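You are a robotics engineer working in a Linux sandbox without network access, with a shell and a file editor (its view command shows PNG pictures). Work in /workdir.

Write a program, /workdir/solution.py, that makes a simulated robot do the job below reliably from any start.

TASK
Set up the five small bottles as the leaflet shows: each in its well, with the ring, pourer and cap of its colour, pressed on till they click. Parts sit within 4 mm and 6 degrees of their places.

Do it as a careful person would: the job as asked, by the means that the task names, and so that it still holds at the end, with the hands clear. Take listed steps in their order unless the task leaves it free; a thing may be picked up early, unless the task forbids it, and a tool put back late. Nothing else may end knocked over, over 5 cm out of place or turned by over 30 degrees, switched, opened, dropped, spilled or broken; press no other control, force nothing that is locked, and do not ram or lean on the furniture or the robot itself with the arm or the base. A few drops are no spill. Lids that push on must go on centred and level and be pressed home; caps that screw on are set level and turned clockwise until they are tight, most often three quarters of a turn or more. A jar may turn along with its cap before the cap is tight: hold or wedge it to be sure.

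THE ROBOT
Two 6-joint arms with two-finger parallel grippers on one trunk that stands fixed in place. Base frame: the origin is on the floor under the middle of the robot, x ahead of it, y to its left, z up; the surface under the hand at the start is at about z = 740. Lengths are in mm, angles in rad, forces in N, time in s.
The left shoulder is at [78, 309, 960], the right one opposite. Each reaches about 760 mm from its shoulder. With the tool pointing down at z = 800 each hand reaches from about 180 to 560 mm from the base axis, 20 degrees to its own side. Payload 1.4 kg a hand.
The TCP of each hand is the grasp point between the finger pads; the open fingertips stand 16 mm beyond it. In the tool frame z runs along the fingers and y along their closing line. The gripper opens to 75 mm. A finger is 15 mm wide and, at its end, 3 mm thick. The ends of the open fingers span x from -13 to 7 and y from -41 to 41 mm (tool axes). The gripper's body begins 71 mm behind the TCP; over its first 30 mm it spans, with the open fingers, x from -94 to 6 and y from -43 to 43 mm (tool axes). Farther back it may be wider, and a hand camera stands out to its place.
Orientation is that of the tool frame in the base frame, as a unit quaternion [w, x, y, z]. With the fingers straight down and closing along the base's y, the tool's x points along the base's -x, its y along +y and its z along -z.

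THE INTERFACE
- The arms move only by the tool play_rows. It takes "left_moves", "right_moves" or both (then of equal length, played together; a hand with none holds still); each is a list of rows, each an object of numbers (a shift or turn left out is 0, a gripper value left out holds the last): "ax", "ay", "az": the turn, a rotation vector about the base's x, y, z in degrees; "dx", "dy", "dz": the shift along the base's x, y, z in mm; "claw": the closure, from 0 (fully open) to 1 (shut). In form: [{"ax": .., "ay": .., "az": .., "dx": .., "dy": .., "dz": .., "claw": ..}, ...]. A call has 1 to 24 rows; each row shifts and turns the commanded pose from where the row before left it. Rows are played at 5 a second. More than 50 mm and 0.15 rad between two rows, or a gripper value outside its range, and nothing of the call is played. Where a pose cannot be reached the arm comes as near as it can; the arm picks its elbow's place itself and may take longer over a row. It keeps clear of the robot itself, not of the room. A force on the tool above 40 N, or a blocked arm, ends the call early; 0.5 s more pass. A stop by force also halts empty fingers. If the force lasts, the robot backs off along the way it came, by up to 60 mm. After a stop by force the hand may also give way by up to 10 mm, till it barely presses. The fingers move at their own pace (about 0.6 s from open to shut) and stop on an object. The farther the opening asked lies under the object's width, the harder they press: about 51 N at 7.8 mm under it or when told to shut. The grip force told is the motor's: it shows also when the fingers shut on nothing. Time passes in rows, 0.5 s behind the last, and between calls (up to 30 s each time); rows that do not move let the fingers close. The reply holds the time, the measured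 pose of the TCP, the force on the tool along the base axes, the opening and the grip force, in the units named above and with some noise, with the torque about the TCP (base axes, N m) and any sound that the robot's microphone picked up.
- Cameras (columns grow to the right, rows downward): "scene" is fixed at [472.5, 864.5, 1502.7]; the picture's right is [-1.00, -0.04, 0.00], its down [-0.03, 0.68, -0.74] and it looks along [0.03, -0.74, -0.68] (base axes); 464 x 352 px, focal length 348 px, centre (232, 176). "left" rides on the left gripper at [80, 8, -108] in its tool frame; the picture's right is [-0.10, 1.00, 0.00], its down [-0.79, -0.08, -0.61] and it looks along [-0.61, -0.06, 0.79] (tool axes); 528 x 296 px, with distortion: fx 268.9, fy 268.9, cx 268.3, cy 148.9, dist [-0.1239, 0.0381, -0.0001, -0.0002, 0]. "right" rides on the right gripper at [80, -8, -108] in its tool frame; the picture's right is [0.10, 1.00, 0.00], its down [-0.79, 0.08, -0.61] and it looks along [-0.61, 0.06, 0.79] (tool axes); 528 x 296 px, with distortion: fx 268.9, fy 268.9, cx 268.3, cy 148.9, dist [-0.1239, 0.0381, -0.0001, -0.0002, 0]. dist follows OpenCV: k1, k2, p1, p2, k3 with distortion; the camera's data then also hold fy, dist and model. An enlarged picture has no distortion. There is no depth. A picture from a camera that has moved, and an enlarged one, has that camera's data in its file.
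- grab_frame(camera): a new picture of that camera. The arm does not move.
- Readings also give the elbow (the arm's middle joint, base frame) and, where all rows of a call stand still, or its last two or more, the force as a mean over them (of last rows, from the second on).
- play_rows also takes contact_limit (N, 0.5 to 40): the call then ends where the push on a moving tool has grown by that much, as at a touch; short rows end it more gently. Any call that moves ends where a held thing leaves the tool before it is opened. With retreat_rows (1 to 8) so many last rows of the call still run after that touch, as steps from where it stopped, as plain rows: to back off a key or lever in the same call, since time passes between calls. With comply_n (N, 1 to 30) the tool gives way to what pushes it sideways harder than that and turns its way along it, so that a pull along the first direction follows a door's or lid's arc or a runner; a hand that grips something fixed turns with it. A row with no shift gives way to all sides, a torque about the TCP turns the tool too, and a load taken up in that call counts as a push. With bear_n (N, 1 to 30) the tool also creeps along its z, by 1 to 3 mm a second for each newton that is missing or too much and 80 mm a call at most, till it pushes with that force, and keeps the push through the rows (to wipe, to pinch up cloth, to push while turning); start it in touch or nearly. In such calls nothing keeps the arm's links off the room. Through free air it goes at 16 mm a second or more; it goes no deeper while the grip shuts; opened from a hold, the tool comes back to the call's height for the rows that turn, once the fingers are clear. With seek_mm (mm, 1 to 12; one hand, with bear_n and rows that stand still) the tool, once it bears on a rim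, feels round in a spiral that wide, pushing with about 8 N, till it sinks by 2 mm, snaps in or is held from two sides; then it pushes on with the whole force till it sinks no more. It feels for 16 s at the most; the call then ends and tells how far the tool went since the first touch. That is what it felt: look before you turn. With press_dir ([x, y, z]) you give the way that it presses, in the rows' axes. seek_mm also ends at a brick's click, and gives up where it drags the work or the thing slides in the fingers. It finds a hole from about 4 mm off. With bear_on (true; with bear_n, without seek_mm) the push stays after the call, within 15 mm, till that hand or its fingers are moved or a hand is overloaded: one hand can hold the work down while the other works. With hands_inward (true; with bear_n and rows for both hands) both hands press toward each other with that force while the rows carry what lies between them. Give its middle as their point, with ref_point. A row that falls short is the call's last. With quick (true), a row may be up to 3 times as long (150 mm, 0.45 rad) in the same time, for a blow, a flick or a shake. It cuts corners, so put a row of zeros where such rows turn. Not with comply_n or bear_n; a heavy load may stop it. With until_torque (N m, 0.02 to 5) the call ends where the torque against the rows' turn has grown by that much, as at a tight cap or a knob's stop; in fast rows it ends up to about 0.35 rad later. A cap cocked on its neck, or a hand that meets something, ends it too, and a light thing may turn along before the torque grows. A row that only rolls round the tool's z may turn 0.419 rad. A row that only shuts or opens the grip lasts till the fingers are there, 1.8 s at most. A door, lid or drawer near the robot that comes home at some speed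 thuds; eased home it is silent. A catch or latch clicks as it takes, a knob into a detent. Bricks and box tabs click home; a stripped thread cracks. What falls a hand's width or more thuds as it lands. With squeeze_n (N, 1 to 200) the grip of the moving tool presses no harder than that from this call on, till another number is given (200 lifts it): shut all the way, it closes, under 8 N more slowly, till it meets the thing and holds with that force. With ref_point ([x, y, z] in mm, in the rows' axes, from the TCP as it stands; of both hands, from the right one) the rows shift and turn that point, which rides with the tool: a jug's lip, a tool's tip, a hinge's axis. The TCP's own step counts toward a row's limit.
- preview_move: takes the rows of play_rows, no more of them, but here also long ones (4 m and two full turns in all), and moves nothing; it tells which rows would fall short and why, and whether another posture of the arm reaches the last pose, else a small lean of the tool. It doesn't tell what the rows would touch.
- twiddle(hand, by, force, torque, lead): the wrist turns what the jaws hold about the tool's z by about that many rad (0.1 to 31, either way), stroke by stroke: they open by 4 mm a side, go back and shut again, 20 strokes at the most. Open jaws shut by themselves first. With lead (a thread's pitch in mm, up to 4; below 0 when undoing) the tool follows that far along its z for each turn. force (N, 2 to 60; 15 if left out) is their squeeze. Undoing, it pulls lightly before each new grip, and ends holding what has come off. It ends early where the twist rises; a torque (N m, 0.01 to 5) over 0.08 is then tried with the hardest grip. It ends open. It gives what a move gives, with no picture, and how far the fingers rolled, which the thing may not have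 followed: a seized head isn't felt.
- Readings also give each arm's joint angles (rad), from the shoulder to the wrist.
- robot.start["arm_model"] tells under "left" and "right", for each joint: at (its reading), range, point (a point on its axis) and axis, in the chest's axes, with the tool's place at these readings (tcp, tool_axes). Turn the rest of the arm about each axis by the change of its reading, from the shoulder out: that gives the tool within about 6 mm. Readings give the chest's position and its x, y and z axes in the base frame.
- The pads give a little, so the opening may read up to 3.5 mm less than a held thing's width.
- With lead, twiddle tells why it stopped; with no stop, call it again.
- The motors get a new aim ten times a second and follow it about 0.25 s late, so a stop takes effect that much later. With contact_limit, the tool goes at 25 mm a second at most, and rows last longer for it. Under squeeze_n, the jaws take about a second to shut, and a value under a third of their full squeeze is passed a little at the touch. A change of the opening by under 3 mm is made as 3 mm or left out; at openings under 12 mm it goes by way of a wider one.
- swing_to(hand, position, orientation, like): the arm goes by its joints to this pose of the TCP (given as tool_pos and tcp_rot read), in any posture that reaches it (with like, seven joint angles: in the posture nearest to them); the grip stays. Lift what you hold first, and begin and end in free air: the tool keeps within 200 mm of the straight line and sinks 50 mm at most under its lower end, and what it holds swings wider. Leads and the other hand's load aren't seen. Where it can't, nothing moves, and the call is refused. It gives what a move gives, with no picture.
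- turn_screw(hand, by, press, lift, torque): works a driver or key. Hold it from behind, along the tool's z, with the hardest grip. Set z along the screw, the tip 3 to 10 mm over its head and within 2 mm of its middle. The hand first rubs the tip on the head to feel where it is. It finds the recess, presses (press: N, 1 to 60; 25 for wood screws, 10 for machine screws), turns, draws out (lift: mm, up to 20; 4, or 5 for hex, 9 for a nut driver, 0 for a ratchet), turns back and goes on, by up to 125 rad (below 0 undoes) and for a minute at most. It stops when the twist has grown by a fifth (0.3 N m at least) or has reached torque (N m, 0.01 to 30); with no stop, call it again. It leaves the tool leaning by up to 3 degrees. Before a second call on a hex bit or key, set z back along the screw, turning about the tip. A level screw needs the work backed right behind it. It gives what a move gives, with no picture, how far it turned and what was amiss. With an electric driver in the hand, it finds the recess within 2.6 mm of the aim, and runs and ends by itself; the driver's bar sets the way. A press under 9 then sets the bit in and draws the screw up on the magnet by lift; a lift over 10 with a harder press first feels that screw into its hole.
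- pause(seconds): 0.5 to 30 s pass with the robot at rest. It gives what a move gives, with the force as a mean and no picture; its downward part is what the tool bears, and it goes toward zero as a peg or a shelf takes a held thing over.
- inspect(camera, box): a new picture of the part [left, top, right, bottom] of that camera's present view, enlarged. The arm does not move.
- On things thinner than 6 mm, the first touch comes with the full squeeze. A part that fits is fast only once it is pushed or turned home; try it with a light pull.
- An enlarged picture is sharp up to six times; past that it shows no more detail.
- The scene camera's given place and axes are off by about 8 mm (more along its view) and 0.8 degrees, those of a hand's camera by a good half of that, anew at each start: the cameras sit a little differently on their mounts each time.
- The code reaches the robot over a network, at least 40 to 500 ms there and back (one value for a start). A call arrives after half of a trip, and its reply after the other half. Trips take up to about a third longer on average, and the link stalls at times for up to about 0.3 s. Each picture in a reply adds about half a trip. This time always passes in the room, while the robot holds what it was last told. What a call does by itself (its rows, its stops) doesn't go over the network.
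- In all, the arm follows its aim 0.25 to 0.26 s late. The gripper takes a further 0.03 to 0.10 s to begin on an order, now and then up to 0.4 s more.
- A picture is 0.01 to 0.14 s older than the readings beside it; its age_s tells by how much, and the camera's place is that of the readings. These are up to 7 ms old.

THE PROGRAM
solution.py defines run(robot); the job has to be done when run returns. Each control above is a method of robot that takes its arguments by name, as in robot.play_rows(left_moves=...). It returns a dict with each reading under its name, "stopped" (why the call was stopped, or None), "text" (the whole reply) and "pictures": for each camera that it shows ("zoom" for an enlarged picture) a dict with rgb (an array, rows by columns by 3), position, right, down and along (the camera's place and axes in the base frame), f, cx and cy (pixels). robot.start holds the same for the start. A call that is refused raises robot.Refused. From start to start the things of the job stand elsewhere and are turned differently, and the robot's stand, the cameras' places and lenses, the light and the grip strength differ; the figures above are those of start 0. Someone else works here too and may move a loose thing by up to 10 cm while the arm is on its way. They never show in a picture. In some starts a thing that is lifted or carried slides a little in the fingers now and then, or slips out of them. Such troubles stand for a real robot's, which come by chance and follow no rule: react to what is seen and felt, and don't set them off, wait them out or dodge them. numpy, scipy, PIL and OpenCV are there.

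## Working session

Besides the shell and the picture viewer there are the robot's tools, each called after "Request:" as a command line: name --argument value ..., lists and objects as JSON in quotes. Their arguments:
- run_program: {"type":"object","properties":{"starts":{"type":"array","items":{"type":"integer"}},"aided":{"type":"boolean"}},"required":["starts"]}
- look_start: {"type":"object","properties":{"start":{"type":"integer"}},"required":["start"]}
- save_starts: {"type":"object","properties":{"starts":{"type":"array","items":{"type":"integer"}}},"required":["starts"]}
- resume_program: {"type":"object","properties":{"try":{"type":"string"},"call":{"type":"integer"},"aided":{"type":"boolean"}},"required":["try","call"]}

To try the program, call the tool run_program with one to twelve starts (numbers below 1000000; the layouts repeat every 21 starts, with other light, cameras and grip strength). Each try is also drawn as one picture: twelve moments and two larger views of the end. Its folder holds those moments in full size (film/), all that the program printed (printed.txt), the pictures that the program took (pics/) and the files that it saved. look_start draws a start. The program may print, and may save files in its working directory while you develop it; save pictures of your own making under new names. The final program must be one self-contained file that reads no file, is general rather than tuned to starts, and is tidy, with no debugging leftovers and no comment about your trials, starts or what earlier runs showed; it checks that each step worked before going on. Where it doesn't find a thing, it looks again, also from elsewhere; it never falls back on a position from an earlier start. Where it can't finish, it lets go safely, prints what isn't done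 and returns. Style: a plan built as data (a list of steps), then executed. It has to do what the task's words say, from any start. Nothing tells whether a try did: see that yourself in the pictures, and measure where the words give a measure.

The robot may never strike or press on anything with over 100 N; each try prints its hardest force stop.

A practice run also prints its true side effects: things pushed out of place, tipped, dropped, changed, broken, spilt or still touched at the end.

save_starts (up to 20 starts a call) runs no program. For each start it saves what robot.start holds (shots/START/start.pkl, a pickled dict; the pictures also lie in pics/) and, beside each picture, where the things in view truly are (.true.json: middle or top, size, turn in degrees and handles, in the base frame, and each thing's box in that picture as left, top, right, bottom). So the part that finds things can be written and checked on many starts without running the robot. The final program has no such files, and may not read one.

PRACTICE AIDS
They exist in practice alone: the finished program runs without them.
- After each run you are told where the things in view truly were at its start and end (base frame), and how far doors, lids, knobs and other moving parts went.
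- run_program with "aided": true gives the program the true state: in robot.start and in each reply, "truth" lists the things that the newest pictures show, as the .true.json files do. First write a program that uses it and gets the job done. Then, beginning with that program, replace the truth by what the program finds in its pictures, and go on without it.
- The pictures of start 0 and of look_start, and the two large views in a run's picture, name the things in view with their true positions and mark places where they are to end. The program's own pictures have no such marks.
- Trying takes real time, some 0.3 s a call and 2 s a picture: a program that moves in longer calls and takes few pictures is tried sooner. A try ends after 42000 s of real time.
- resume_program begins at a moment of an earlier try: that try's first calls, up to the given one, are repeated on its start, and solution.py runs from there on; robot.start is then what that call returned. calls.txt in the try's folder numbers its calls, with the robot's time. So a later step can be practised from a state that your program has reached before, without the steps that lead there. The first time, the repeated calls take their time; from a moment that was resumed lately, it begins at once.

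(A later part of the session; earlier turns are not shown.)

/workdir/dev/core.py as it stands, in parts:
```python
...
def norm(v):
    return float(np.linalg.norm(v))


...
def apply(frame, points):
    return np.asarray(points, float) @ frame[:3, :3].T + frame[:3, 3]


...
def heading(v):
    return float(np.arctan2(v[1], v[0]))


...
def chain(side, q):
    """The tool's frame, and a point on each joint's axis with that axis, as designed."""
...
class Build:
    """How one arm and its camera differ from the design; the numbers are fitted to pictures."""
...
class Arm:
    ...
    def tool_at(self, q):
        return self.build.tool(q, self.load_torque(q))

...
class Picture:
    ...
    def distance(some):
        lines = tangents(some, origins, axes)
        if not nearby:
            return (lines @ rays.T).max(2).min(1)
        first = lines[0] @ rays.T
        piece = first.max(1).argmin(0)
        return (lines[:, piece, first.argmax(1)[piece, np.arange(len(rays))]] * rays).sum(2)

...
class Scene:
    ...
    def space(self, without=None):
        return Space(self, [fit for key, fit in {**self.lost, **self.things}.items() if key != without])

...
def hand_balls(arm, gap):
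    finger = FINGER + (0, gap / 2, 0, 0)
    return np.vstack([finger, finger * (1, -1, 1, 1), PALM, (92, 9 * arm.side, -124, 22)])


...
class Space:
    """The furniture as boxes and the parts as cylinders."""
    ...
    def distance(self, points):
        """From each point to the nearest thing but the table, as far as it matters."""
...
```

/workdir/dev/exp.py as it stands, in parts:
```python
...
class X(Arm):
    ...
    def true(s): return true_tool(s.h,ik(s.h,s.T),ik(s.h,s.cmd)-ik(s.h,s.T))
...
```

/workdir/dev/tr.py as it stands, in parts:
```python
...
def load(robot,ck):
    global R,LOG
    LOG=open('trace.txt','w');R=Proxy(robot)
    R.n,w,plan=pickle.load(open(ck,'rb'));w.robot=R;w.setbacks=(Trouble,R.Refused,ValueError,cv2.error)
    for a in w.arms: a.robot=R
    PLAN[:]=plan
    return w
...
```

```bash
cd /workdir && cat src/d_scene.py
```

```text
# ---------------------------------------------------------------- what is on the table

# Postures from which one arm sees all that it can reach, high above the bottles; from the inside out.
SURVEY = np.array([(49, 25, 59, 72, 112, 8), (37, 4, 97, 72, 77, 83), (23, 32, 66, 76, 96, -14),
                   (16, -3, 102, 72, 100, 31), (5, 9, 81, 80, 98, -16), (4, 4, 98, 72, 96, -35),
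                   (-3, 6, 94, 49, 92, 3), (-9, 8, 98, 71, 77, 40), (-28, -2, 123, 1, 84, 67),
                   (-30, 21, 75, 79, 92, -47), (-32, 16, 79, 77, 85, 0), (-52, 24, 68, 77, 100, -85)]) * DEG


def enlargements(whole, colours):
    """Yields (colour, picture, mask) for the coloured patches of a picture, the small ones enlarged."""
    tile, small = whole.lens.size / 3, []
    for colour in colours:
        for mask in whole.blobs(colour):
            left, top, width, height = cv2.boundingRect(mask)
            box = np.array([(left, top), (left + width, top + height)])
            spot = whole.at_height(box.mean(0), TABLE + 10)
            reach = norm(spot - whole.camera[:3, 3])
            if not whole.lens.shows(box, 2).all() or reach > 950 or mask.sum() * (reach / whole.lens.f) ** 2 < 120:
                continue
            if np.any(box[1] - box[0] > 0.7 * tile):
                yield colour, whole, mask
            else:
                small.append((colour, box))
    while small:
        def inside(corner):
            return [item for item in small if np.all((item[1] >= corner + 1) & (item[1] <= corner + tile - 1))]

        corners = [np.clip((a[0, 0] - 5, b[0, 1] - 5), 0, whole.lens.size - tile).round() for _, a in small for _, b in small]
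        group = max(map(inside, corners), key=len) or small[:1]
        small = [item for item in small if not any(item is member for member in group)]
        zoom = Picture(whole.arm, zoom_box(whole.lens, np.vstack([box for _, box in group]), 1.1, 4))
        for colour in {colour for colour, _ in group}:
            for mask in zoom.blobs(colour, 100):
                pixel = whole.pixels(zoom.camera[:3, 3] + 300 * zoom.directions(np.argwhere(mask).mean(0)[::-1]))
                if any(own == colour and np.all((box[0] <= pixel) & (pixel <= box[1])) for own, box in group):
                    yield colour, zoom, mask


def plan_view(pictures, points, pale=False):
    """The median colour that the pictures show at a grid of points; black where none shows them.

    With pale, neither strong colours nor glare count."""
    views = []
    for arm in {picture.arm for picture in pictures}:
        own = [picture for picture in pictures if picture.arm is arm]
        clear = cv2.erode((np.max([picture.raw.max(2) for picture in own], axis=0) > 110).astype(np.uint8), np.ones((7, 7)))
        for picture in own:
            pixels, rays = picture.pixels(points), points - picture.camera[:3, 3]
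            good = picture.lens.shows(pixels, 1) & (picture.sample(pixels, clear) > 0) \
                & (np.linalg.norm(rays, axis=2) < -2.6 * rays[..., 2])
            rgb = picture.sample(pixels)
            if pale:
                good &= (rgb.min(2) >= 0.64 * rgb.max(2)) & (picture.sample(pixels, picture.raw).max(2) < 250)
            views.append(np.where(good[..., None], rgb, np.float32(np.inf)))
    views = np.sort(views, axis=0)
    count = np.isfinite(views).sum(0)[None]
    middle = (np.take_along_axis(views, count // 2 % len(views), 0) + np.take_along_axis(views, (count - 1) // 2, 0))[0] / 2
    return np.where(count[0] > 0, middle, 0)


def within(x, y, left, right, near, far):
    return (left < x) & (x < right) & (near < y) & (y < far)


def match_pattern(pictures, centre, reach, feature, pattern, size, turns=(0, 2 * np.pi), pale=False):
    """The level frame, within reach of a centre, in which a pattern of weights that is size mm across
    matches a feature of the plan view best. Gives (score, frame)."""
    step, found = 5.0, []
    span = np.arange(-(size // 10), size // 10 + 1) * step
    xs = np.arange(-reach - size / 2, reach + size / 2, step)
    seen = feature(plan_view(pictures, grid(pose(np.eye(3), centre), xs, xs), pale)).astype(np.float32)
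    for turn in np.arange(*turns, 3 * DEG):
        weights = pattern(*np.moveaxis(grid(pose(rot_z(-turn), 0), span, span)[..., :2], 2, 0)).astype(np.float32)
        match = cv2.filter2D(seen, -1, weights / np.abs(weights).sum(), borderType=cv2.BORDER_CONSTANT)
        match *= np.hypot(xs, xs[:, None]) < reach
        row, column = np.unravel_index(match.argmax(), match.shape)
        found.append((match[row, column], turn, xs[column], xs[row]))
    _, turn, x, y = max(found)
    frame = pose(rot_z(turn), centre + (x, y, 0))
    xs, ys = np.arange(-size / 2, size / 2), np.arange(-120.0, 120.0)
    seen = feature(plan_view(pictures, grid(frame, xs, ys), pale))
    x, y = np.meshgrid(xs, ys)
    weights = np.mean([pattern(x + shift, y + shift) for shift in np.arange(-0.4, 0.5, 0.2)], axis=0)
    x, y, weights = x[weights != 0], y[weights != 0], weights[weights != 0]

    def loss(change):
        c, s = np.cos(change[2] / 150), np.sin(change[2] / 150)
        where = [s * x + c * y + change[1] - ys[0], c * x - s * y + change[0] - xs[0]]
        return -ndimage.map_coordinates(seen, where, order=1) @ weights / np.abs(weights).sum()

    best = optimize.minimize(loss, np.zeros(3), method='Nelder-Mead',
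                             options={'initial_simplex': np.vstack([np.zeros(3), 2 * np.eye(3)]), 'xatol': 0.05})
    return -best.fun, frame @ pose(rot_z(best.x[2] / 150), (*best.x[:2], 0))


def holes(x, y, pitch):
    """The distance from the nearest of five places in a row."""
    return np.hypot(x - pitch * np.clip(np.round(x / pitch), -2, 2), y)


def find_rack(pictures):
    """Its frame lies in the middle well's mouth; x runs to the right as seen from the white strip."""
    def feature(rgb):
        return np.clip(rgb[..., 1] / 80 - 1.7, -1.5, 1) * (rgb[..., 1] > 0)

    def pattern(x, y):
        strip, rim = within(x, y, -180.3, 180.3, -61.1, -34.5), holes(x, y, WELL_PITCH) - 26.8
        edges = np.where(strip, 3.0 * ~within(x, y, -175.3, 175.3, -56.1, -39.5), -3.0 * within(x, y, -185.3, 185.3, -66.1, -29.5))
        body = np.where(within(x, y, -186, 186, -29, 34), -0.5, 0.5 * within(x, y, -186, 186, 40, 100))
        return edges + body + 4 * np.sign(rim) * (np.abs(rim) < 2.5)
    return match_pattern(pictures, np.array([480, 100, RACK_TOP]), 420, feature, pattern, 440)


def find_block(pictures):
    def feature(rgb):
        return np.where(rgb[..., 0] > 100, np.clip((rgb[..., 0] - rgb[..., 2]) / (rgb[..., 0] + 30) / 0.08 - 3.4, -1, 1), -1)

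    def pattern(x, y):
        return np.where(within(x, y, -120, 120, -24, 24), 1.0 - 5 * (holes(x, y, 46) < 9), -1.0 * within(x, y, -132, 132, -36, 36))
    return match_pattern(pictures, np.array([450, 0, BLOCK_TOP]), 500, feature, pattern, 290)


def find_leaflet(pictures, rack):
    """It stands behind the rack and is greyer than the table. Its frame lies in the middle of its foot."""
    def feature(rgb):
        grey, pale = np.log((rgb[..., 2] + 5) / (rgb[..., 0] + 5)), rgb.min(2) > 90
        return np.interp(grey - np.median(grey[pale]), (-0.1, 0.08, 0.17, 0.24), (-1, 1, 1, 0)) * pale

    def pattern(x, y):
        return np.where(within(x, y, -210, 210, 0, 70), 1.0, -1.0 * within(x, y, -250, 250, -52, 40))
    facing = heading(rack[:3, 0]) + np.array([-45, 45]) * DEG
    return match_pattern(pictures, apply(rack, (0, 190, TABLE - RACK_TOP)), 150, feature, pattern, 540, facing, True)


def find_table(pictures, parts):
    """Places on the table top, bare or among the parts, each as x, y and its distance from the table's edge."""
    points = grid(pose(np.eye(3), (0, 0, TABLE)), np.arange(100, 900, 5.0), np.arange(-800, 900, 5.0))
    tint = np.log((plan_view(pictures, points) + 5) / (TABLE_RGB + 5))
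    bare = ((tint.mean(2) > -0.42) & (np.ptp(tint, axis=2) < 0.16)).astype(np.uint8)
    cv2.fillConvexPoly(bare, cv2.convexHull(np.int32([(fit.origin - points[0, 0])[:2] / 5 for fit in parts])), 1)
    labels = ndimage.label(ndimage.binary_opening(bare, iterations=2))[0]
    top = filled(np.pad(labels == np.bincount(labels[labels > 0], minlength=1).argmax(), 20).astype(np.uint8), 0.08)
    inside = 5 * cv2.distanceTransform(top, cv2.DIST_L2, 5)[20:-20, 20:-20]
    return np.dstack([points[..., :2], inside])[::3, ::3][inside[::3, ::3] > 0]


class Scene:
    """What is known of the table: the furniture's frames, and each part's pose under its (kind, colour)."""

    def __init__(self, arms):
        self.arms, self.things, self.fitted = arms, {}, set()
        self.rack = self.block = self.leaflet = self.table = None
        self.failures, self.lost = Counter(), {}
        self.missed = defaultdict(list)     # the directions from which a part was looked for in vain

    def well(self, colour):
        return apply(self.rack, ((COLOURS.index(colour) - 2) * WELL_PITCH, 0, WELL_FLOOR - RACK_TOP))

    def place(self, key):
        """A part as it stands when it is fitted."""
        kind, colour = key
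        below = self.things['bottle', colour].origin if ('bottle', colour) in self.fitted else self.well(colour)
        return Fit(kind, np.r_[below[:2], SEATS[kind].height], UP)

    def space(self, without=None):
        return Space(self, [fit for key, fit in {**self.lost, **self.things}.items() if key != without])

    def note(self, key, fit):
        self.things[key] = fit
        self.lost.pop(key, None)

    def lose(self, key, fit=None):
        """A part that is not seen where it should be still counts as an obstacle there, until it is found."""
        self.lost[key] = self.things.pop(key, fit)
        self.fitted.discard(key)

    def outlook(self, key):
        """The room that there will be when a part's turn has come."""
        kinds = list(SHAPES)
        turn = kinds.index(key[0])
        return Space(self, [self.place(other) for other in itertools.product(kinds[:turn + 1], COLOURS) if other != key]
                     + [fit for (kind, _), fit in self.things.items() if kinds.index(kind) > turn])

    def inland(self, place):
        """How far a place is from the table's edge."""
        gaps = np.linalg.norm(self.table[:, :2] - place[:2], axis=1)
        return self.table[gaps.argmin(), 2] - max(gaps.min() - 10, 0)

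    def floors(self, place):
        if self.rack is None:
            return [TABLE]
        x, y, _ = apply(inverse(self.rack), place)
        if within(x, y, -185, 185, -62, 32):
            return [WELL_FLOOR, RACK_TOP] if holes(x, y, WELL_PITCH) < 30 else [RACK_TOP]
        return [WELL_FLOOR, BLOCK_TOP] if within(*apply(inverse(self.block), place)[:2], -115, 115, -19, 19) else [TABLE]

    def sweep(self, arm, postures):
        """Pictures from all postures: the whole views, and the coloured patches with their pictures."""
        wholes, tips, patches = [], [], []
        for index, q in enumerate(postures):
            arm.follow([q])
            arm.rest()
            wholes.append(Picture(arm))
            balance(wholes)
            patches += enlargements(wholes[-1], COLOURS)
            if index % 2 == 0:
                tips.append(fingertip_picture(arm))
            for picture in wholes + [patch[1] for patch in patches]:
                picture.forget()
        arm.follow([PARK])
        locate_camera(arm, tips)
        return wholes, patches

    def survey(self, postures):
        """Looks over the whole table with both hands, which also calibrates them."""
        wholes, sightings, doubtful, things = [], [], [], {}
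        for arm in self.arms[1:]:
            arm.follow([PARK])
        for arm in self.arms:
            views, patches = self.sweep(arm, postures)
            wholes += views
            for colour, picture, mask in patches:
                picture.develop()
                score, fit = recognise(picture, mask, self.floors, 12.0)
                if score > SURE:
                    sightings.append(Sighting(colour, picture.viewpoint, fit.moved(inverse(picture.camera)), score))
                else:
                    doubtful.append((colour, picture, mask))
                picture.forget()
        if len(sightings) < 20:
            raise Trouble('too few parts were seen')
        for key, place in calibrate(self.arms, sightings).items():
            best = max((sighting for sighting in sightings if sighting.key == key), key=lambda sighting: sighting.score)
            things[key] = best.fit.rested(place if norm(place - best.fit.middle) < 8 else best.fit.middle)
        for picture in wholes:
            picture.develop()
        score, rack = find_rack(wholes)
        if score < 0.25:
            raise Trouble('the rack was not seen')
        self.table, self.block = find_table(wholes, things.values()), find_block(wholes)[1]
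        self.things, self.leaflet, self.rack = things, find_leaflet(wholes, rack)[1], rack
        self.add_missing(doubtful)

    def claimed(self, key, fit):
        """Whether another known part of the same colour is where this one seems to be."""
        return any(colour == key[1] and kind != key[0] and norm(other.middle - fit.middle) < (40 if kind == 'bottle' else 15)
                   for (kind, colour), other in self.things.items())

    def identify(self, picture, mask, doubt, kinds=tuple(SHAPES)):
        """Like recognise(), but the part may also lean on something."""
        score, fit = recognise(picture, mask, self.floors, doubt, kinds)
        better, free = recognise(picture, mask, self.floors, 30.0, kinds) if score < SURE else (0.0, None)
        if better > max(score + 0.12, 0.85) and free.middle[2] > free.rested(free.middle).middle[2] + 2 \
                and angle(free.axis, free.rested(free.middle).axis) > 5 * DEG:
            return better - 0.1, replace(free, rest=(free.origin[2], np.arcsin(free.axis[2])))
        return score, fit

    def add_missing(self, patches):
        """Takes the best of the patches that may show a part whose place is not known."""
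        found = []
        for colour, picture, mask in patches:
            if any((kind, colour) not in self.things for kind in SHAPES):
                picture.develop()
                found.append((*self.identify(picture, mask, 2.5), colour))
                picture.forget()
        for score, fit, colour in sorted(found, key=lambda item: -item[0]):
            if score > LIKELY and (fit.kind, colour) not in self.things and not self.claimed((fit.kind, colour), fit):
                self.note((fit.kind, colour), fit.rested(fit.middle))

    def beside(self, key):
        return [fit for (kind, colour), fit in self.things.items() if colour == key[1] and kind != key[0]]

    def measure(self, arm, key):
        """A close look at a loose part where it was last seen; None if it is not there."""
        (kind, colour), guess = key, self.things[key]
        picture = close_up(arm, [guess], 1.9 if kind != 'bottle' else 1.3 if guess.axis[2] > 0.9 else 2.4)
        found = [self.identify(picture, mask, 1.5, (kind,)) for mask in picture.blobs(colour, 150)]
        score, fit = max((item for item in found if item[0] > LIKELY and not self.claimed(key, item[1])),
                         key=lambda item: item[0], default=(0.0, None))
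        if score < SURE:
            swing = 0.01 if abs(guess.axis[2]) > 0.9 else 0.15
            partly = refind(picture, colour, fit or guess, (4, 4, 1.5), swing, 0.01, 6, self.beside(key))
            if partly and partly.convincing:
                fit = replace(partly, rest=(fit or guess).rest)
        if fit is None:
            self.missed[key].append(picture.camera[:3, 3] - guess.middle)
        return fit and fit.rested(fit.middle)

    def watch_bottles(self, arm):
        """Notes the loose bottles in view that are not where they were."""
        loose = [colour for colour in COLOURS if ('bottle', colour) not in self.fitted]
        picture = Picture(arm) if loose else None
        for colour in loose:
            for mask in picture.blobs(colour, 300):
                score, fit = recognise(picture, mask, self.floors, 2.5, ('bottle',))
                known = self.things.get(('bottle', colour))
                if score > SURE and (known is None or norm(known.middle - fit.middle) > 12):
                    self.note(('bottle', colour), fit.rested(fit.middle))
```

```bash
cd /workdir && cat dev/tr.py && cat dev/t26.py && for d in runs/062_* runs/063_*; do echo "== $d"; grep -v "^All five" $d/printed.txt | head -12; done
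```

```text
"""dev harness: tracing, checkpoints, resume"""
import sys;sys.path.insert(0,'/workdir/dev')
import core,pickle,time,traceback,os,builtins
from core import *
np.set_printoptions(precision=1,suppress=True,linewidth=200)
NAMES=dict(zip(('vodka','schnapps','puree','cordial','syrup'),COLOURS))
def key_of(n):
    w=n.split();return (w[-1],NAMES.get(w[1]) if w[-1]=='bottle' else w[0])
class Proxy:
    def __init__(s,r,n=0): s.r=r;s.start=r.start;s.Refused=r.Refused;s.n=n;s.t=0;s.truth={};s.pics=0
    def __getattr__(s,name):
        def call(**k):
            r=getattr(s.r,name)(**k);s.n+=1;s.t=r.get('time_s',s.t);s.last=r
            if r.get('truth') is not None: s.truth={key_of(t['name']):t for t in r['truth'] if len(t['name'].split())>1}
            extra=[l for l in r['text'].split('\n') if l.strip() and not l.startswith(('left_','right_','chest','time_s','left joints','right joints','stops so far'))]
            if extra and name in('play_rows','swing_to','pause'): log('   >>',' | '.join(extra)[:260])
            return r
        return call
R=None;LOG=None;T0=time.time()
def log(*a): print('%4d %5.0f'%(R.n,R.t),*a,file=LOG,flush=True)
def say(*a,**k):
    if R is None: return builtins.print(*a,**k)
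    builtins.print('[%d]'%R.n,*a);log('!!',*a)
    if sys.exc_info()[0] and not issubclass(sys.exc_info()[0],Trouble): builtins.print('EXC',traceback.format_exc()[-700:]);log(traceback.format_exc())
core.print=say
def wrap(cls,name,before=None,after=None):
    f=getattr(cls,name)
    def g(*a,**k):
        if before: before(*a,**k)
        r=f(*a,**k)
        if after: after(r,*a,**k)
        return r
    setattr(cls,name,g)
def fd(f): return 'None' if f is None else '%s %s ax %s mis %.2f cov %.0f'%(f.kind,f.origin,(f.axis*100).round().astype(int),f.misfit,f.covered)
def hd(h): return '%s %s%s c%.1f gap%.0f'%(h.arm.name,h.grip and h.grip.slant,'e' if h.grip and h.grip.endwise else '',h.cost,h.gap) if h else 'none'
def tc(k): return np.array(R.truth[k]['centre']) if k in R.truth else None
wrap(Worker,'pick',lambda w,p,h,l:log('pick',p.key,hd(h),'relay' if l else ''),lambda r,w,p,h,l:log(' picked gap',h.arm.gap,fd(h.arm.held)))
wrap(Scene,'measure',None,lambda r,s,a,k:log(' measure',fd(r),'was',s.things[k].origin))
wrap(Worker,'reach',None,lambda r,w,a,t,s:log(' reached err',t[:3,3]-a.tool[:3,3],'turn %.1f'%(norm(rotvec(t[:3,:3]@a.tool[:3,:3].T))/DEG)))
wrap(Worker,'put_down',lambda w,p:log('put_down'),lambda r,w,p:log(' left at',fd(w.scene.things[p.key])))
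wrap(Worker,'put_in',lambda w,p:log('put_in'))
wrap(Worker,'drag',lambda w,p:log('drag'))
wrap(Worker,'last_look',lambda w,a,k:log(' last look',a.q/DEG),lambda r,w,a,k:norm(r)>1.5 and log(' drift',r))
wrap(Arm,'give_up',lambda a,why:log('   give up',why,'q',a.q/DEG,'tool',a.tool[:3,3],'gap',a.gap))
wrap(Arm,'settle',lambda a,g,t:norm(g[:3,3]-a.tool[:3,3])>5 and log('   settle from',g[:3,3]-a.tool[:3,3]))
wrap(Arm,'set_gap',None,lambda r,a,g:g==0 and log('   shut',a.gap))
_nudge=Arm.nudge
def nudge(a,ch):
    q=a.q.copy();c0=joints_for(a.side,a.aim);_nudge(a,ch);c1=joints_for(a.side,a.aim)
    if TRIM: log('     nudge',a.name,'w%.1f'%a.weight,' '.join('j%d want %.2f got %.2f lag %.2f>%.2f |'%(j+1,ch[j]/DEG,(a.q[j]-q[j])/DEG,(c0[j]-q[j])/DEG,(c1[j]-a.q[j])/DEG) for j in range(6) if ch[j] or abs(a.q[j]-q[j])>0.12*DEG))
Arm.nudge=nudge;TRIM=False
wrap(Worker,'press',lambda w,p:log('press'))
_find=Worker.find
def find(w,k):
    if k not in w.scene.things: log('search',k);_find(w,k);log(' found',fd(w.scene.things[k]))
Worker.find=find
wrap(Worker,'inspect',None,lambda r,w,p,a,t:log(' inspect',a.name,fd(r),'off',r.origin-p.place.origin))
wrap(Worker,'sight',None,lambda r,w,p,o:log(' sight',r-o,'held',fd(w.carried[0].held)))
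_refind=core.refind
def refind(picture,colour,guess,*a,**k):
    f=_refind(picture,colour,guess,*a,**k)
    if 'across' in k and _refind.__dict__.get('n')==R.n:
        if f and f.convincing: log('       alt d %s tilt %.1f mis %.2f cov %.0f'%(f.middle-_refind.g.middle,angle(f.axis,guess.axis)/DEG,f.misfit,f.covered))
        return f
    if 'across' in k: _refind.n=R.n;_refind.g=guess
    log('    refind',guess.kind,'None' if f is None else 'd %s tilt %.1f mis %.2f cov %.0f'%(f.middle-guess.middle,angle(f.axis,guess.axis)/DEG,f.misfit,f.covered))
    if KEEP: pickle.dump((picture.raw,picture.lens,picture.camera,picture.arm.gains,colour,guess,a,k,f),open('rf_%04d_%s.pkl'%(R.n,guess.kind),'wb'))
    return f
core.refind=refind;KEEP=True
def pre_lower(w,p,o):
    a,k,g=w.carried;h=a.held.moved(a.tool);s=''
    if R.truth:
        R.grab_frame(camera='scene');c=tc(k);b=tc(('bottle',k[1]))
        mid={'bottle':77,'ring':8,'pourer':10.5,'cap':15.5}[k[0]]
        if c is not None and b is not None and k[0]!='bottle': s='true rel %s est %s'%(c-b-(0,0,h.origin[2]+mid-822.5),(h.origin+mid*h.axis-o)*(1,1,0))
    log(' hover',h.origin-o,'lean %.1f'%(angle(h.axis,UP)/DEG),s)
wrap(Worker,'lower_in',pre_lower,lambda r,w,p,o:log(' lowered',r,apply(w.carried[0].tool,w.carried[0].held.origin)-o))
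wrap(Arm,'push',None,lambda r,a,q,f,*x:norm(f)>9 and log('   push %.0f'%norm(f),a.tool[:3,3]))
def save(w,name,*more):
    rb=w.robot;w.robot=None;sb=w.setbacks;w.setbacks=()
    for a in w.arms: a.robot=None
    pickle.dump((R.n,w,*more),open(name,'wb'));w.robot=rb;w.setbacks=sb
    for a in w.arms: a.robot=rb
_co=core.carry_out;PLAN=[]
def carry_out(w,st):
    if st.stage and st in PLAN and not os.path.exists('ck_%04d.pkl'%R.n): save(w,'ck_%04d.pkl'%R.n,PLAN)
    if st.stage>2 or st.stage==0: log('=====',st.action,st.key,'real %.0f'%(time.time()-T0))
    r=_co(w,st)
    if r: PLAN.remove(st)
    return r
core.carry_out=carry_out
_mp=core.make_plan
def make_plan():
    PLAN[:]=[s for s in _mp() if ONLY(s)];return list(PLAN)
wrap(Scene,'survey',None,lambda r,s,p:log('rack',s.rack[:2,3],heading(s.rack[:3,0])/DEG,'lost',[k for k in PARTS if k not in s.things]))
core.make_plan=make_plan
ONLY=lambda s:True
def run(robot,resume=None):
    global R,LOG
    LOG=open('trace.txt','w');R=Proxy(robot)
    try:
        if resume is None: return core.run(R)
        R.n,w,plan=pickle.load(open(resume,'rb'));w.robot=R
        for a in w.arms: a.robot=R
        PLAN[:]=[s for s in plan if ONLY(s)];w.setbacks=(Trouble,R.Refused,ValueError,cv2.error);execute(w,list(PLAN))
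    except Exception: builtins.print(traceback.format_exc()[-1200:]);log(traceback.format_exc())
    finally: builtins.print('calls',R.n,'sim %.0f real %.0f cpu %.0f'%(R.t,time.time()-T0,time.process_time()))
def load(robot,ck):
    global R,LOG
    LOG=open('trace.txt','w');R=Proxy(robot)
    R.n,w,plan=pickle.load(open(ck,'rb'));w.robot=R;w.setbacks=(Trouble,R.Refused,ValueError,cv2.error)
    for a in w.arms: a.robot=R
    PLAN[:]=plan
    return w
def snap(name,point,half=40,cam='scene'):
    from PIL import Image
    p=R.grab_frame(camera='scene')['pictures']['scene'];l=Lens(p);c=l.pixels(camera_frame(p),np.array(point,float))
    h=np.array([half,half*352/464]);c=np.clip(c,h,l.size-h)
    z=R.inspect(camera='scene',box=[int(v) for v in np.r_[c-h,c+h]])['pictures']['zoom'];Image.fromarray(np.asarray(z['rgb'])).save(name+'.png')
def hand(name,arm):
    from PIL import Image
    Image.fromarray(Picture(arm).raw).save(name+'.png')
# practice only: let parts fall in transit, to exercise the recovery
import random
DROP=0.0;DROPPED=set();KINDS=tuple(SHAPES)
_travel=Worker.travel
def travel(w,arm,goal):
    if not(DROP and w.carried and w.carried[0] is arm and w.carried[1] not in DROPPED and w.carried[1][0] in KINDS): return _travel(w,arm,goal)
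    key=w.carried[1];DROPPED.add(key)
    if random.random()>DROP: return _travel(w,arm,goal)
    real=R.r.play_rows;gap=arm.gap
    def fake(**k):
        rows=k.get(arm.name+'_moves')
        if rows is None: return R.__getattr__('play_rows')(**k)
        del R.play_rows
        i=random.randrange(len(rows));rows=[dict(r) for r in rows[:i+2]];rows[i]['claw']=max(0.,1-(gap+12)/75)
        R.play_rows(**{arm.name+'_moves':rows});r=R.play_rows(**{arm.name+'_moves':[{'claw':1.0}]})
        arm.read(r);log('DROPPED',key,'row',i,'at',apply(arm.tool,arm.held.middle),'inland %.0f'%w.scene.inland(arm.tool[:3,3]))
        r=dict(r);r['stopped']='test drop';return r
    R.play_rows=fake
    return _travel(w,arm,goal)
Worker.travel=travel
import sys,glob;from core import *
import pickle
np.set_printoptions(precision=1,suppress=True,linewidth=200)
n,w,plan=pickle.load(open(sys.argv[1],'rb'));S=w.scene;arm=w.arms[0 if sys.argv[2]=='left' else 1]
q=np.array(eval(sys.argv[3]))*DEG;gap=float(sys.argv[4]);sp=S.space(tuple(sys.argv[5:7]))
print('rack',S.rack[:2,3],heading(S.rack[:3,0])/DEG,'tool',arm.tool_at(q)[:3,3],arm.tool_at(q)[:3,:3])
balls=hand_balls(arm,gap)
_, (_, _, elbow, wrist, knuckle, _), axes = chain(arm.side, q + arm.build.numbers[Build.ZEROS])
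motor = knuckle + 65 * arm.side * axes[4]
links = np.vstack([np.linspace(wrist, elbow, 5)[:4], motor, 0.6 * motor + 0.4 * wrist])
pts=np.vstack([apply(arm.tool_at(q), balls[:, :3]), apply(arm.build.base, links)]);radii=np.r_[balls[:, 3], 42, 38, 38, 38, 39, 34]
d=sp.distance(pts)-radii;t=pts[:,2]-TABLE-radii
for i in np.argsort(d)[:5]: print('thing',i,len(balls),pts[i],radii[i],'%.1f'%d[i])
for i in np.argsort(t)[:4]: print('table',i,pts[i],radii[i],'%.1f'%t[i])
print(arm.build.numbers[:6]/DEG,arm.build.numbers[10:13],arm.build.numbers[13:16]/DEG,arm.build.numbers[16:19],arm.build.numbers[19:]/DEG)
== runs/062_start46
[744] the purple pourer: it lies differently now
[848] the green pourer: the right arm was stopped: stopped in row 17 (right hand): the held thing left the tool; the commanded pose is now the measured one
[1138] the purple cap did not go in; lining it up again
[1311] All five bottles are set up.
calls 1311 sim 2013 real 1390 cpu 72
== runs/062_start64
[441] the purple ring: it is not where it was
[1236] All five bottles are set up.
calls 1236 sim 1697 real 1267 cpu 71
== runs/062_start65
[1119] All five bottles are set up.
calls 1119 sim 1481 real 1202 cpu 75
== runs/062_start66
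[343] the orange ring: it is not before the fingers
[723] the green pourer: the right arm was stopped: stopped in row 10 (right hand): the held thing left the tool; the commanded pose is now the measured one
[806] the blue pourer: it lies differently now
[1036] the purple cap did not go in; lining it up again
[1236] All five bottles are set up.
calls 1236 sim 1708 real 1273 cpu 71
== runs/062_start68
[1149] All five bottles are set up.
calls 1149 sim 1735 real 1294 cpu 78
== runs/062_start69
[206] the orange bottle did not go in; lining it up again
[220] the orange bottle did not go in; lining it up again
[1005] the purple cap: it lies differently now
[1012] the purple cap: it is not before the fingers
[1016] the purple cap: it lies differently now
[1211] All five bottles are set up.
calls 1211 sim 1962 real 1420 cpu 66
== runs/062_start70
[1007] the purple cap did not go in; lining it up again
[1184] All five bottles are set up.
calls 1184 sim 1869 real 1394 cpu 66
== runs/062_start71
[251] the purple bottle did not go in; lining it up again
[263] the purple bottle did not go in; lining it up again
[601] the red pourer: the right arm met something
[1144] All five bottles are set up.
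calls 1144 sim 1953 real 1382 cpu 59
== runs/062_start72
[248] the purple bottle: the left arm was stopped: stopped in row 4 (left hand): the held thing left the tool; the commanded pose is now the measured one
[552] the orange pourer: the right arm met something
[568] the orange pourer: the right arm met something
[599] the orange pourer: the right arm strayed
[1019] the green cap: it is not before the fingers
[1188] All five bottles are set up.
calls 1188 sim 1746 real 1332 cpu 77
== runs/062_start73
[653] the red pourer: it lies differently now
[671] the red pourer: the left arm met something
[733] the purple pourer: it lies differently now
[1235] All five bottles are set up.
calls 1235 sim 2020 real 1472 cpu 97
== runs/062_start74
[661] the purple pourer: it lies differently now
[981] the purple cap: it is not before the fingers
[1163] All five bottles are set up.
calls 1163 sim 1535 real 1178 cpu 68
== runs/062_start75
[240] the purple bottle: the right arm was stopped: stopped in row 5 (right hand): the held thing left the tool; the commanded pose is now the measured one
[300] the green bottle: it is not before the fingers
[740] the purple pourer: the fingers did not close on it as they should
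[1172] All five bottles are set up.
calls 1172 sim 1933 real 1384 cpu 68
== runs/063_start105
[708] the red pourer: the left arm met something
[890] the blue pourer: it lies differently now
[1135] the purple cap: it is not before the fingers
[1140] the purple cap: it is not where it was
[1332] All five bottles are set up.
calls 1332 sim 2049 real 2017 cpu 80
== runs/063_start60
[1065] All five bottles are set up.
calls 1065 sim 1673 real 1757 cpu 73
== runs/063_start61
[1001] the green cap: it is not before the fingers
[1173] All five bottles are set up.
calls 1173 sim 1983 real 1969 cpu 68
== runs/063_start67
[841] the purple pourer: it lies differently now
[1356] All five bottles are set up.
calls 1356 sim 2068 real 1975 cpu 72
== runs/063_start76
[1118] All five bottles are set up.
calls 1118 sim 1534 real 1546 cpu 57
== runs/063_start77
[665] the purple pourer: the fingers did not close on it as they should
[683] the purple pourer: the fingers did not close on it as they should
[777] the green pourer: the right arm met something
[1170] All five bottles are set up.
calls 1170 sim 1646 real 1718 cpu 66
== runs/063_start78
[1200] All five bottles are set up.
calls 1200 sim 1842 real 1886 cpu 65
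== runs/063_start79
[483] the blue ring: it is not before the fingers
[489] the blue ring: it is not where it was
[1146] All five bottles are set up.
calls 1146 sim 1563 real 1592 cpu 58
== runs/063_start80
[183] the orange bottle: the right arm strayed
[404] the orange ring: it is not where it was
[506] the purple ring did not go in; lining it up again
[515] the purple ring did not go in; lining it up again
[525] the purple ring did not go in; lining it up again
[1099] the purple cap: the left arm met something
[1287] All five bottles are set up.
calls 1287 sim 2285 real 2189 cpu 74
== runs/063_start81
[1032] All five bottles are set up.
calls 1032 sim 1380 real 1514 cpu 75
== runs/063_start82
[902] the purple cap: it is not before the fingers
[909] the purple cap: it is not where it was
[965] the green cap: it is not before the fingers
[1123] All five bottles are set up.
calls 1123 sim 1875 real 1871 cpu 68
== runs/063_start84
[684] the purple pourer: it lies differently now
[817] the blue pourer: it lies differently now
[976] the red cap: it is not before the fingers
[1206] All five bottles are set up.
calls 1206 sim 1776 real 1818 cpu 67
```

```bash
cd /workdir && for d in runs/062_* runs/063_*; do grep -n -B7 "give up met\|did not close" $d/trace.txt | grep -v "refind\|>>" | sed "s|^|${d#runs/} |" | cut -c1-230; done | head -120
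```

```text
062_start71 268- 584   949    push 20 [582.2 250.6 921.3]
062_start71 269- 587   954 ===== fit ('pourer', 'red') real 758
062_start71 270- 587   954 pick ('pourer', 'red') right 81 c1.2 gap40 
062_start71 271- 592   964  measure pourer [ 227.7 -233.3  755.8] ax [ -8 -95 -31] mis 0.05 cov 130 was [ 230.7 -235.6  755.8]
062_start71 272- 594   968  last look [-24.4  21.7 144.6  32.7  66.4  64.5]
062_start71 274- 597   973    settle from [-1.1  3.4 -4.8]
062_start71 275: 601   978    give up met something q [-25.1  31.3 145.   26.   62.   65.6] tool [ 229.8 -255.1  764.8] gap 39.8
062_start72 234- 538   737  inspect left ring [467.7  16.7 873. ] ax [  2  -1 100] mis 0.28 cov 96 off [-1.   0.6  1.5]
062_start72 235- 538   737 ===== fit ('pourer', 'orange') real 654
062_start72 236- 538   737 pick ('pourer', 'orange') right 90 c7.3 gap28 
062_start72 237- 543   750  measure pourer [ 209.8 -248.3  755.8] ax [ 10  95 -31] mis 0.06 cov 130 was [ 210.4 -247.   755.8]
062_start72 238- 545   754  last look [ 38.5  24.4 131.9  43.3  93.4 -44. ]
062_start72 240- 548   758    settle from [-2.2 -0.  -5.9]
062_start72 241: 552   762    give up met something q [ 38.   30.3 133.1  39.1  95.  -44.5] tool [ 213.9 -236.4  766.6] gap 28.4
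062_start72 242- 552   762 !! the orange pourer: the right arm met something
062_start72 243- 555   766 pick ('pourer', 'orange') right 90 c7.1 gap28 
062_start72 244- 559   772  measure pourer [ 210.  -248.6  755.8] ax [  9  95 -31] mis 0.05 cov 132 was [ 209.8 -248.3  755.8]
062_start72 245- 561   775  last look [ 38.5  24.3 132.2  43.   93.6 -44.6]
062_start72 247- 564   779    settle from [-1.6  0.9 -5. ]
062_start72 248: 568   783    give up met something q [ 38.3  29.5 133.7  38.4  94.4 -44.6] tool [ 213.2 -233.9  766.4] gap 28.4
062_start73 308- 653  1054  measure pourer [395.  393.8 755.8] ax [ 74  60 -31] mis 0.06 cov 129 was [394.9 393.7 755.8]
062_start73 309- 653  1054 !! the red pourer: it lies differently now
062_start73 310- 653  1054 pick ('pourer', 'red') left 81 c2.4 gap40 
062_start73 311- 657  1058  measure pourer [394.9 393.5 755.8] ax [ 74  60 -31] mis 0.06 cov 133 was [395.  393.8 755.8]
062_start73 312- 659  1061  last look [-26.5  68.6  52.7  82.3  74.9  11. ]
062_start73 314- 668  1073    settle from [  0.4  -1.7 -11.4]
062_start73 315: 671  1076    give up met something q [-25.6  67.8  59.1  77.8  74.6  12.6] tool [405.7 406.1 769.5] gap 39.8
062_start75 359- 715  1138  hover [ 0.   0.2 29.9] lean 2.1 
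062_start75 360- 720  1147  lowered True [ 0.  -0.   2.5]
062_start75 361- 722  1150 press
062_start75 363- 726  1158  inspect right pourer [502.5  12.6 903.2] ax [ -1  -1 100] mis 0.33 cov 54 off [ 2.5 -1.   3.7]
062_start75 364- 736  1172  reached err [1.4 1.4 2.9] turn 1.2
062_start75 365- 737  1174    shut 0.0
062_start75 366: 740  1179 !! the purple pourer: the fingers did not close on it as they should
063_start105 338- 679  1026  hover [-0.2  0.  31. ] lean 2.2 
063_start105 339- 684  1034  lowered True [ 0.5 -0.   1.3]
063_start105 340- 686  1037 press
063_start105 344- 698  1053  inspect left pourer [610.1 154.4 902.2] ax [ -1   0 100] mis 0.33 cov 44 off [-0.9  2.4  2.7]
063_start105 345: 708  1067    give up met something q [ 11.7  49.5  48.9  51.7  76.1 -19.3] tool [606.7 160.1 931.3] gap 38.1
063_start77 280- 646   870 pick ('pourer', 'purple') left 81 c3.8 gap40 
063_start77 281- 650   876  measure pourer [287.6  14.2 755.8] ax [-57 -76 -31] mis 0.07 cov 118 was [288.6  13.8 755.8]
063_start77 282- 652   880  last look [ 68.   61.8  65.7  74.7 105.  -57.6]
063_start77 284- 656   884    settle from [-2.4 -1.7 -5.2]
063_start77 285- 662   890  reached err [-1.6 -2.1 -3.9] turn 1.2
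063_start77 286- 663   891    shut 29.8
063_start77 287: 665   894 !! the purple pourer: the fingers did not close on it as they should
063_start77 288- 665   894 pick ('pourer', 'purple') left 90 c4.9 gap40 
063_start77 289- 669   900  measure pourer [287.6  15.5 755.8] ax [-58 -75 -31] mis 0.05 cov 130 was [287.6  14.2 755.8]
063_start77 290- 671   903  last look [ 64.6  54.   76.   66.2  98.7 -62.5]
063_start77 292- 680   911  reached err [-1.  -2.9 -2.3] turn 0.6
063_start77 293- 681   912    shut 26.6
063_start77 294: 683   916 !! the purple pourer: the fingers did not close on it as they should
063_start77 --
063_start77 353- 761  1042 ===== fit ('pourer', 'green') real 1056
063_start77 354- 761  1042 pick ('pourer', 'green') right 81 c0.3 gap40 
063_start77 355- 766  1054  measure pourer [235.1  19.  755.8] ax [ 90 -32 -31] mis 0.14 cov 128 was [233.8   6.9 755.8]
063_start77 356- 768  1056  measure pourer [235.1  19.  755.8] ax [ 90 -31 -31] mis 0.11 cov 133 was [235.1  19.  755.8]
063_start77 357- 770  1059  last look [41.  49.8 88.1 54.8 66.  60.9]
063_start77 359- 773  1062    settle from [-4.5 -0.1 -5.6]
063_start77 360: 777  1066    give up met something q [42.2 53.4 87.8 52.8 65.4 62.8] tool [254.9  13.9 764. ] gap 28.1
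063_start80 506-1081  1911  measure cap [640.7 245.  749.3] ax [-99 -16  -3] mis 0.11 cov 83 was [641.3 238.8 749.3]
063_start80 507-1083  1914  measure cap [640.7 244.8 749.3] ax [-99 -16  -3] mis 0.13 cov 85 was [640.7 245.  749.3]
063_start80 508-1085  1918  last look [ -3.7  69.2  46.8  44.1  43.6 -73.4]
063_start80 510-1086  1918  drift [ 0.4 -4.6 -1.2]
063_start80 511-1088  1922    settle from [-4.2 -0.8 -5.1]
063_start80 512-1095  1931    settle from [ -8.7  -0.2 -10.9]
063_start80 513:1099  1936    give up met something q [ -3.7  73.2  44.5  44.2  42.5 -72.7] tool [630.2 247.4 763.5] gap 41.8
```

```bash
cd /workdir/dev && cat > t34.py <<'EOF'
import sys,glob,pickle;from core import *
np.set_printoptions(precision=1,suppress=True,linewidth=200)
EV=[('062_start71',601,'right',[-25.1,31.3,145.,26.,62.,65.6],39.8,('pourer','red')),
('062_start72',552,'right',[38.,30.3,133.1,39.1,95.,-44.5],28.4,('pourer','orange')),
('062_start72',568,'right',[38.3,29.5,133.7,38.4,94.4,-44.6],28.4,('pourer','orange')),
('062_start73',671,'left',[-25.6,67.8,59.1,77.8,74.6,12.6],39.8,('pourer','red')),
('063_start77',777,'right',[42.2,53.4,87.8,52.8,65.4,62.8],28.1,('pourer','green')),
('063_start80',1099,'left',[-3.7,73.2,44.5,44.2,42.5,-72.7],41.8,('cap','purple')),
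('063_start105',708,'left',[11.7,49.5,48.9,51.7,76.1,-19.3],38.1,('pourer','red'))]
for d,n,name,q,gap,key in EV:
    cks=sorted(f for f in glob.glob(f'/workdir/runs/{d}/ck_*.pkl') if int(f[-8:-4])<=n)
    _,w,plan=pickle.load(open(cks[-1],'rb'));S=w.scene;arm=w.arms[name=='right'];q=np.array(q)*DEG
    balls=hand_balls(arm,gap)
    _, (_, _, elbow, wrist, knuckle, _), axes = chain(arm.side, q + arm.build.numbers[Build.ZEROS])
    motor = knuckle + 65 * arm.side * axes[4]
    links = np.vstack([np.linspace(wrist, elbow, 5)[:4], motor, 0.6 * motor + 0.4 * wrist])
    T=arm.tool_at(q)
    pts=np.vstack([apply(T, balls[:, :3]), apply(arm.build.base, links)]);radii=np.r_[balls[:, 3], 42, 38, 38, 38, 39, 34]
    print('==',d,n,name,'tool',T[:3,3],'z axis',T[:3,2]*100,'y axis',T[:3,1]*100)
    out=[]
    for nm,(fr,lo,hi) in zip(('rack','ears','block','trunk','leaflet'),S.space(key).boxes):
        l=apply(fr,pts);b=np.maximum(lo-l,l-hi);dd=np.linalg.norm(np.maximum(b,0),axis=1)+np.minimum(b.max(1),0)-radii
        i=dd.argmin();out.append((dd[i],nm,i,l[i]))
    for k,f in S.things.items():
        if k==key: continue
        sp=Space(S,[f]);sp.boxes=[];sp.centres,sp.halves,sp.radii,sp.axes=sp.centres[2:],sp.halves[2:],sp.radii[2:],sp.axes[2:]
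        dd=sp.distance(pts)-radii;i=dd.argmin();out.append((dd[i],k,i,pts[i]))
    dd=pts[:,2]-TABLE-radii;i=dd.argmin();out.append((dd[i],'table',i,pts[i]))
    for dd,nm,i,p in sorted(out,key=lambda o:o[0])[:3]: print('   %.1f'%dd,nm,'ball',balls[i] if i<len(balls) else 'link%d'%(i-len(balls)),'at',p)
    print('   part',S.things[key].origin,S.things[key].axis*100,'block',S.block[:2,3],heading(S.block[:3,0])/DEG)
EOF
python3 t34.py; ls ../shots/14; python3 - <<'EOF'
import json,glob
for f in glob.glob('/workdir/shots/14/pics/*.true.json')[:1]+glob.glob('/workdir/shots/14/*.true.json')[:1]:
    print(f); 
    j=json.load(open(f))
    for t in (j if isinstance(j,list) else j.get('things',j)): print(t)
EOF
```

```text
== 062_start71 601 right tool [ 229.8 -255.1  764.8] z axis [-13.1  54.3 -82.9] y axis [ 97.8  -6.5 -19.8]
   6.2 table ball [-1.3 21.7 14.3  1.8] at [ 249.  -249.8  748. ]
   12.4 trunk ball [-79. -28. -86.  15.] at [ 201.  -366.1  800.4]
   31.5 block ball [ 4.8 22.1  9.   2.2] at [140.6 -50.6 -12.5]
   part [ 230.7 -235.6  755.8] [ -7.4 -94.8 -30.9] block [ 338.4 -126.3] -105.94765467599976
== 062_start72 552 right tool [ 213.9 -236.3  766.5] z axis [-22.8 -32.9 -91.6] y axis [-97.   16.2  18.3]
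   3.7 block ball [-43.3 -19.3 -31.    5.1] at [114.8 -27.8   8. ]
   8.2 table ball [ -1.3 -16.   14.3   1.8] at [ 226.3 -242.4  750. ]
   15.3 trunk ball [  1.  38. -76.   5.] at [ 194.3 -206.1  843.5]
   part [ 210.4 -247.   755.8] [ 14.2  94.  -30.9] block [299.  -84.8] -104.43063277604357
== 062_start72 568 right tool [ 213.1 -233.9  766.5] z axis [-22.2 -31.4 -92.3] y axis [-97.1  15.6  18. ]
   5.3 block ball [-43.3 -19.3 -31.    5.1] at [112.7 -29.4   8.9]
   8.1 table ball [ -1.3 -16.   14.3   1.8] at [ 225.6 -239.6  749.9]
   13.9 trunk ball [  1.  38. -76.   5.] at [ 192.9 -205.   843.8]
   part [ 210.4 -247.   755.8] [ 14.2  94.  -30.9] block [299.  -84.8] -104.43063277604357
== 062_start73 671 left tool [405.5 406.  769.5] z axis [-25.7 -42.5 -86.8] y axis [-68.1  71.7 -14.9]
   11.4 table ball [-1.3 21.7 14.3  1.8] at [388.  416.2 753.2]
   13.9 ('pourer', 'purple') ball [-77.5  27.3 -63.    7.4] at [456.2 495.2 783.5]
   21.2 rack ball [-59.3 -26.1 -46.    6.2] at [-198.   -84.7   19.3]
   part [522.7  -2.  755.8] [ 94.3 -12.2 -30.9] block [300.9 -13.4] -104.16049315751121
== 063_start77 777 right tool [254.9  14.2 764. ] z axis [-44.7  13.8 -88.4] y axis [33.9 94.1 -2.5]
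   7.4 block ball [-59.3 -20.2 -46.    6.2] at [-129.8  -12.7    9.4]
   8.5 table ball [-1.3 15.9 14.3  1.8] at [255.   30.6 750.3]
   12.8 ('bottle', 'green') ball link4 at [413.2  20.1 877.9]
   part [233.8   6.9 755.8] [ 95.   -5.1 -30.9] block [ 297.  -158.4] -104.69019620390004
== 063_start80 1099 left tool [630.2 247.6 763.6] z axis [ 24.8 -72.8 -63.9] y axis [95.  31.3  1.3]
   1.9 rack ball [ -1.3 -22.7  14.3   1.8] at [-193.8   21.5  -10.8]
   8.3 table ball [  5.2 -22.7  14.3   1.8] at [611.2 233.3 750.2]
   15.9 ears ball [  4.3 -23.6   2.    2.7] at [-204.2   13.6   -7.3]
   part [641.3 238.8 749.3] [-99.6  -7.7  -3.5] block [ 333.3 -193.4] -104.99379547385945
== 063_start105 708 left tool [607.1 160.5 932. ] z axis [ 47.  -32.2 -82.2] y axis [56.6 82.4  0.1]
   16.6 ('bottle', 'red') ball [  5.2 -20.9  14.3   1.8] at [598.5 141.1 917.3]
   28.0 ('ring', 'red') ball [  5.2 -20.9  14.3   1.8] at [598.5 141.1 917.3]
   29.3 ('pourer', 'orange') ball [  2.8  23.2 -18.    4.2] at [609.9 186.7 945.2]
   part [ 357.6 -303.3  755.8] [-93.6  16.7 -30.9] block [ 383.4 -157.7] -104.89374931042667
pics
start.pkl
/workdir/shots/14/pics/000_scene.true.json
{'name': 'small vodka bottle', 'centre': [472.0, -245.0, 817.0], 'size': [50.0, 50.0, 154.0], 'yaw': -64.0, 'tilt': 0, 'foot_top_z': [740.0, 894.0], 'box': [254, 97, 267, 125]}
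{'name': 'orange neck ring', 'centre': [434.0, 390.0, 748.0], 'size': [38.0, 36.0, 16.0], 'yaw': -24.0, 'tilt': 0, 'foot_top_z': [740.0, 756.0], 'box': [171, 255, 183, 266]}
{'name': 'small schnapps bottle', 'centre': [437.0, 557.0, 817.0], 'size': [50.0, 50.0, 154.0], 'yaw': -16.0, 'tilt': 0, 'foot_top_z': [740.0, 894.0], 'box': [130, 303, 149, 315]}
{'name': 'red neck ring', 'centre': [465.0, 470.0, 748.0], 'size': [38.0, 36.0, 16.0], 'yaw': 87.0, 'tilt': 0, 'foot_top_z': [740.0, 756.0], 'box': [151, 269, 163, 280]}
{'name': 'small puree bottle', 'centre': [564.0, -321.0, 817.0], 'size': [50.0, 50.0, 154.0], 'yaw': 41.0, 'tilt': 0, 'foot_top_z': [740.0, 894.0], 'box': [244, 70, 258, 100]}
{'name': 'purple neck ring', 'centre': [382.0, 106.0, 748.0], 'size': [38.0, 36.0, 16.0], 'yaw': 7.0, 'tilt': 0, 'foot_top_z': [740.0, 756.0], 'box': [227, 196, 237, 207]}
{'name': 'small cordial bottle', 'centre': [567.0, 410.0, 817.0], 'size': [50.0, 50.0, 154.0], 'yaw': 26.0, 'tilt': 0, 'foot_top_z': [740.0, 894.0], 'box': [126, 235, 151, 252]}
{'name': 'green neck ring', 'centre': [648.0, 273.0, 748.0], 'size': [38.0, 36.0, 16.0], 'yaw': -152.0, 'tilt': 0, 'foot_top_z': [740.0, 756.0], 'box': [143, 196, 154, 206]}
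{'name': 'small syrup bottle', 'centre': [532.0, 318.0, 817.0], 'size': [50.0, 50.0, 154.0], 'yaw': 76.0, 'tilt': 0, 'foot_top_z': [740.0, 894.0], 'box': [153, 218, 174, 235]}
{'name': 'blue neck ring', 'centre': [420.0, 169.0, 748.0], 'size': [38.0, 36.0, 16.0], 'yaw': -18.0, 'tilt': 0, 'foot_top_z': [740.0, 756.0], 'box': [209, 205, 220, 216]}
{'name': 'orange pourer', 'centre': [502.0, 95.0, 776.0], 'size': [31.0, 31.0, 61.0], 'yaw': -27.0, 'tilt': 0, 'foot_top_z': [746.0, 807.0], 'box': [203, 177, 211, 185]}
{'name': 'orange dust cap', 'centre': [392.0, 297.0, 749.0], 'size': [19.0, 19.0, 31.0], 'yaw': -128.0, 'tilt': 92, 'foot_top_z': [739.0, 759.0], 'box': [197, 241, 206, 248]}
{'name': 'red pourer', 'centre': [391.0, -309.0, 753.0], 'size': [31.0, 31.0, 61.0], 'yaw': -167.0, 'tilt': 108, 'foot_top_z': [723.0, 782.0]}
{'name': 'red dust cap', 'centre': [476.0, -156.0, 749.0], 'size': [19.0, 19.0, 31.0], 'yaw': -104.0, 'tilt': 92, 'foot_top_z': [739.0, 759.0], 'box': [243, 131, 251, 139]}
{'name': 'purple pourer', 'centre': [288.0, 6.0, 752.0], 'size': [31.0, 31.0, 61.0], 'yaw': 86.0, 'tilt': 108, 'foot_top_z': [726.0, 779.0], 'box': [260, 189, 275, 197]}
{'name': 'purple dust cap', 'centre': [362.0, 235.0, 749.0], 'size': [19.0, 19.0, 31.0], 'yaw': -129.0, 'tilt': 92, 'foot_top_z': [739.0, 759.0], 'box': [213, 231, 222, 238]}
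```

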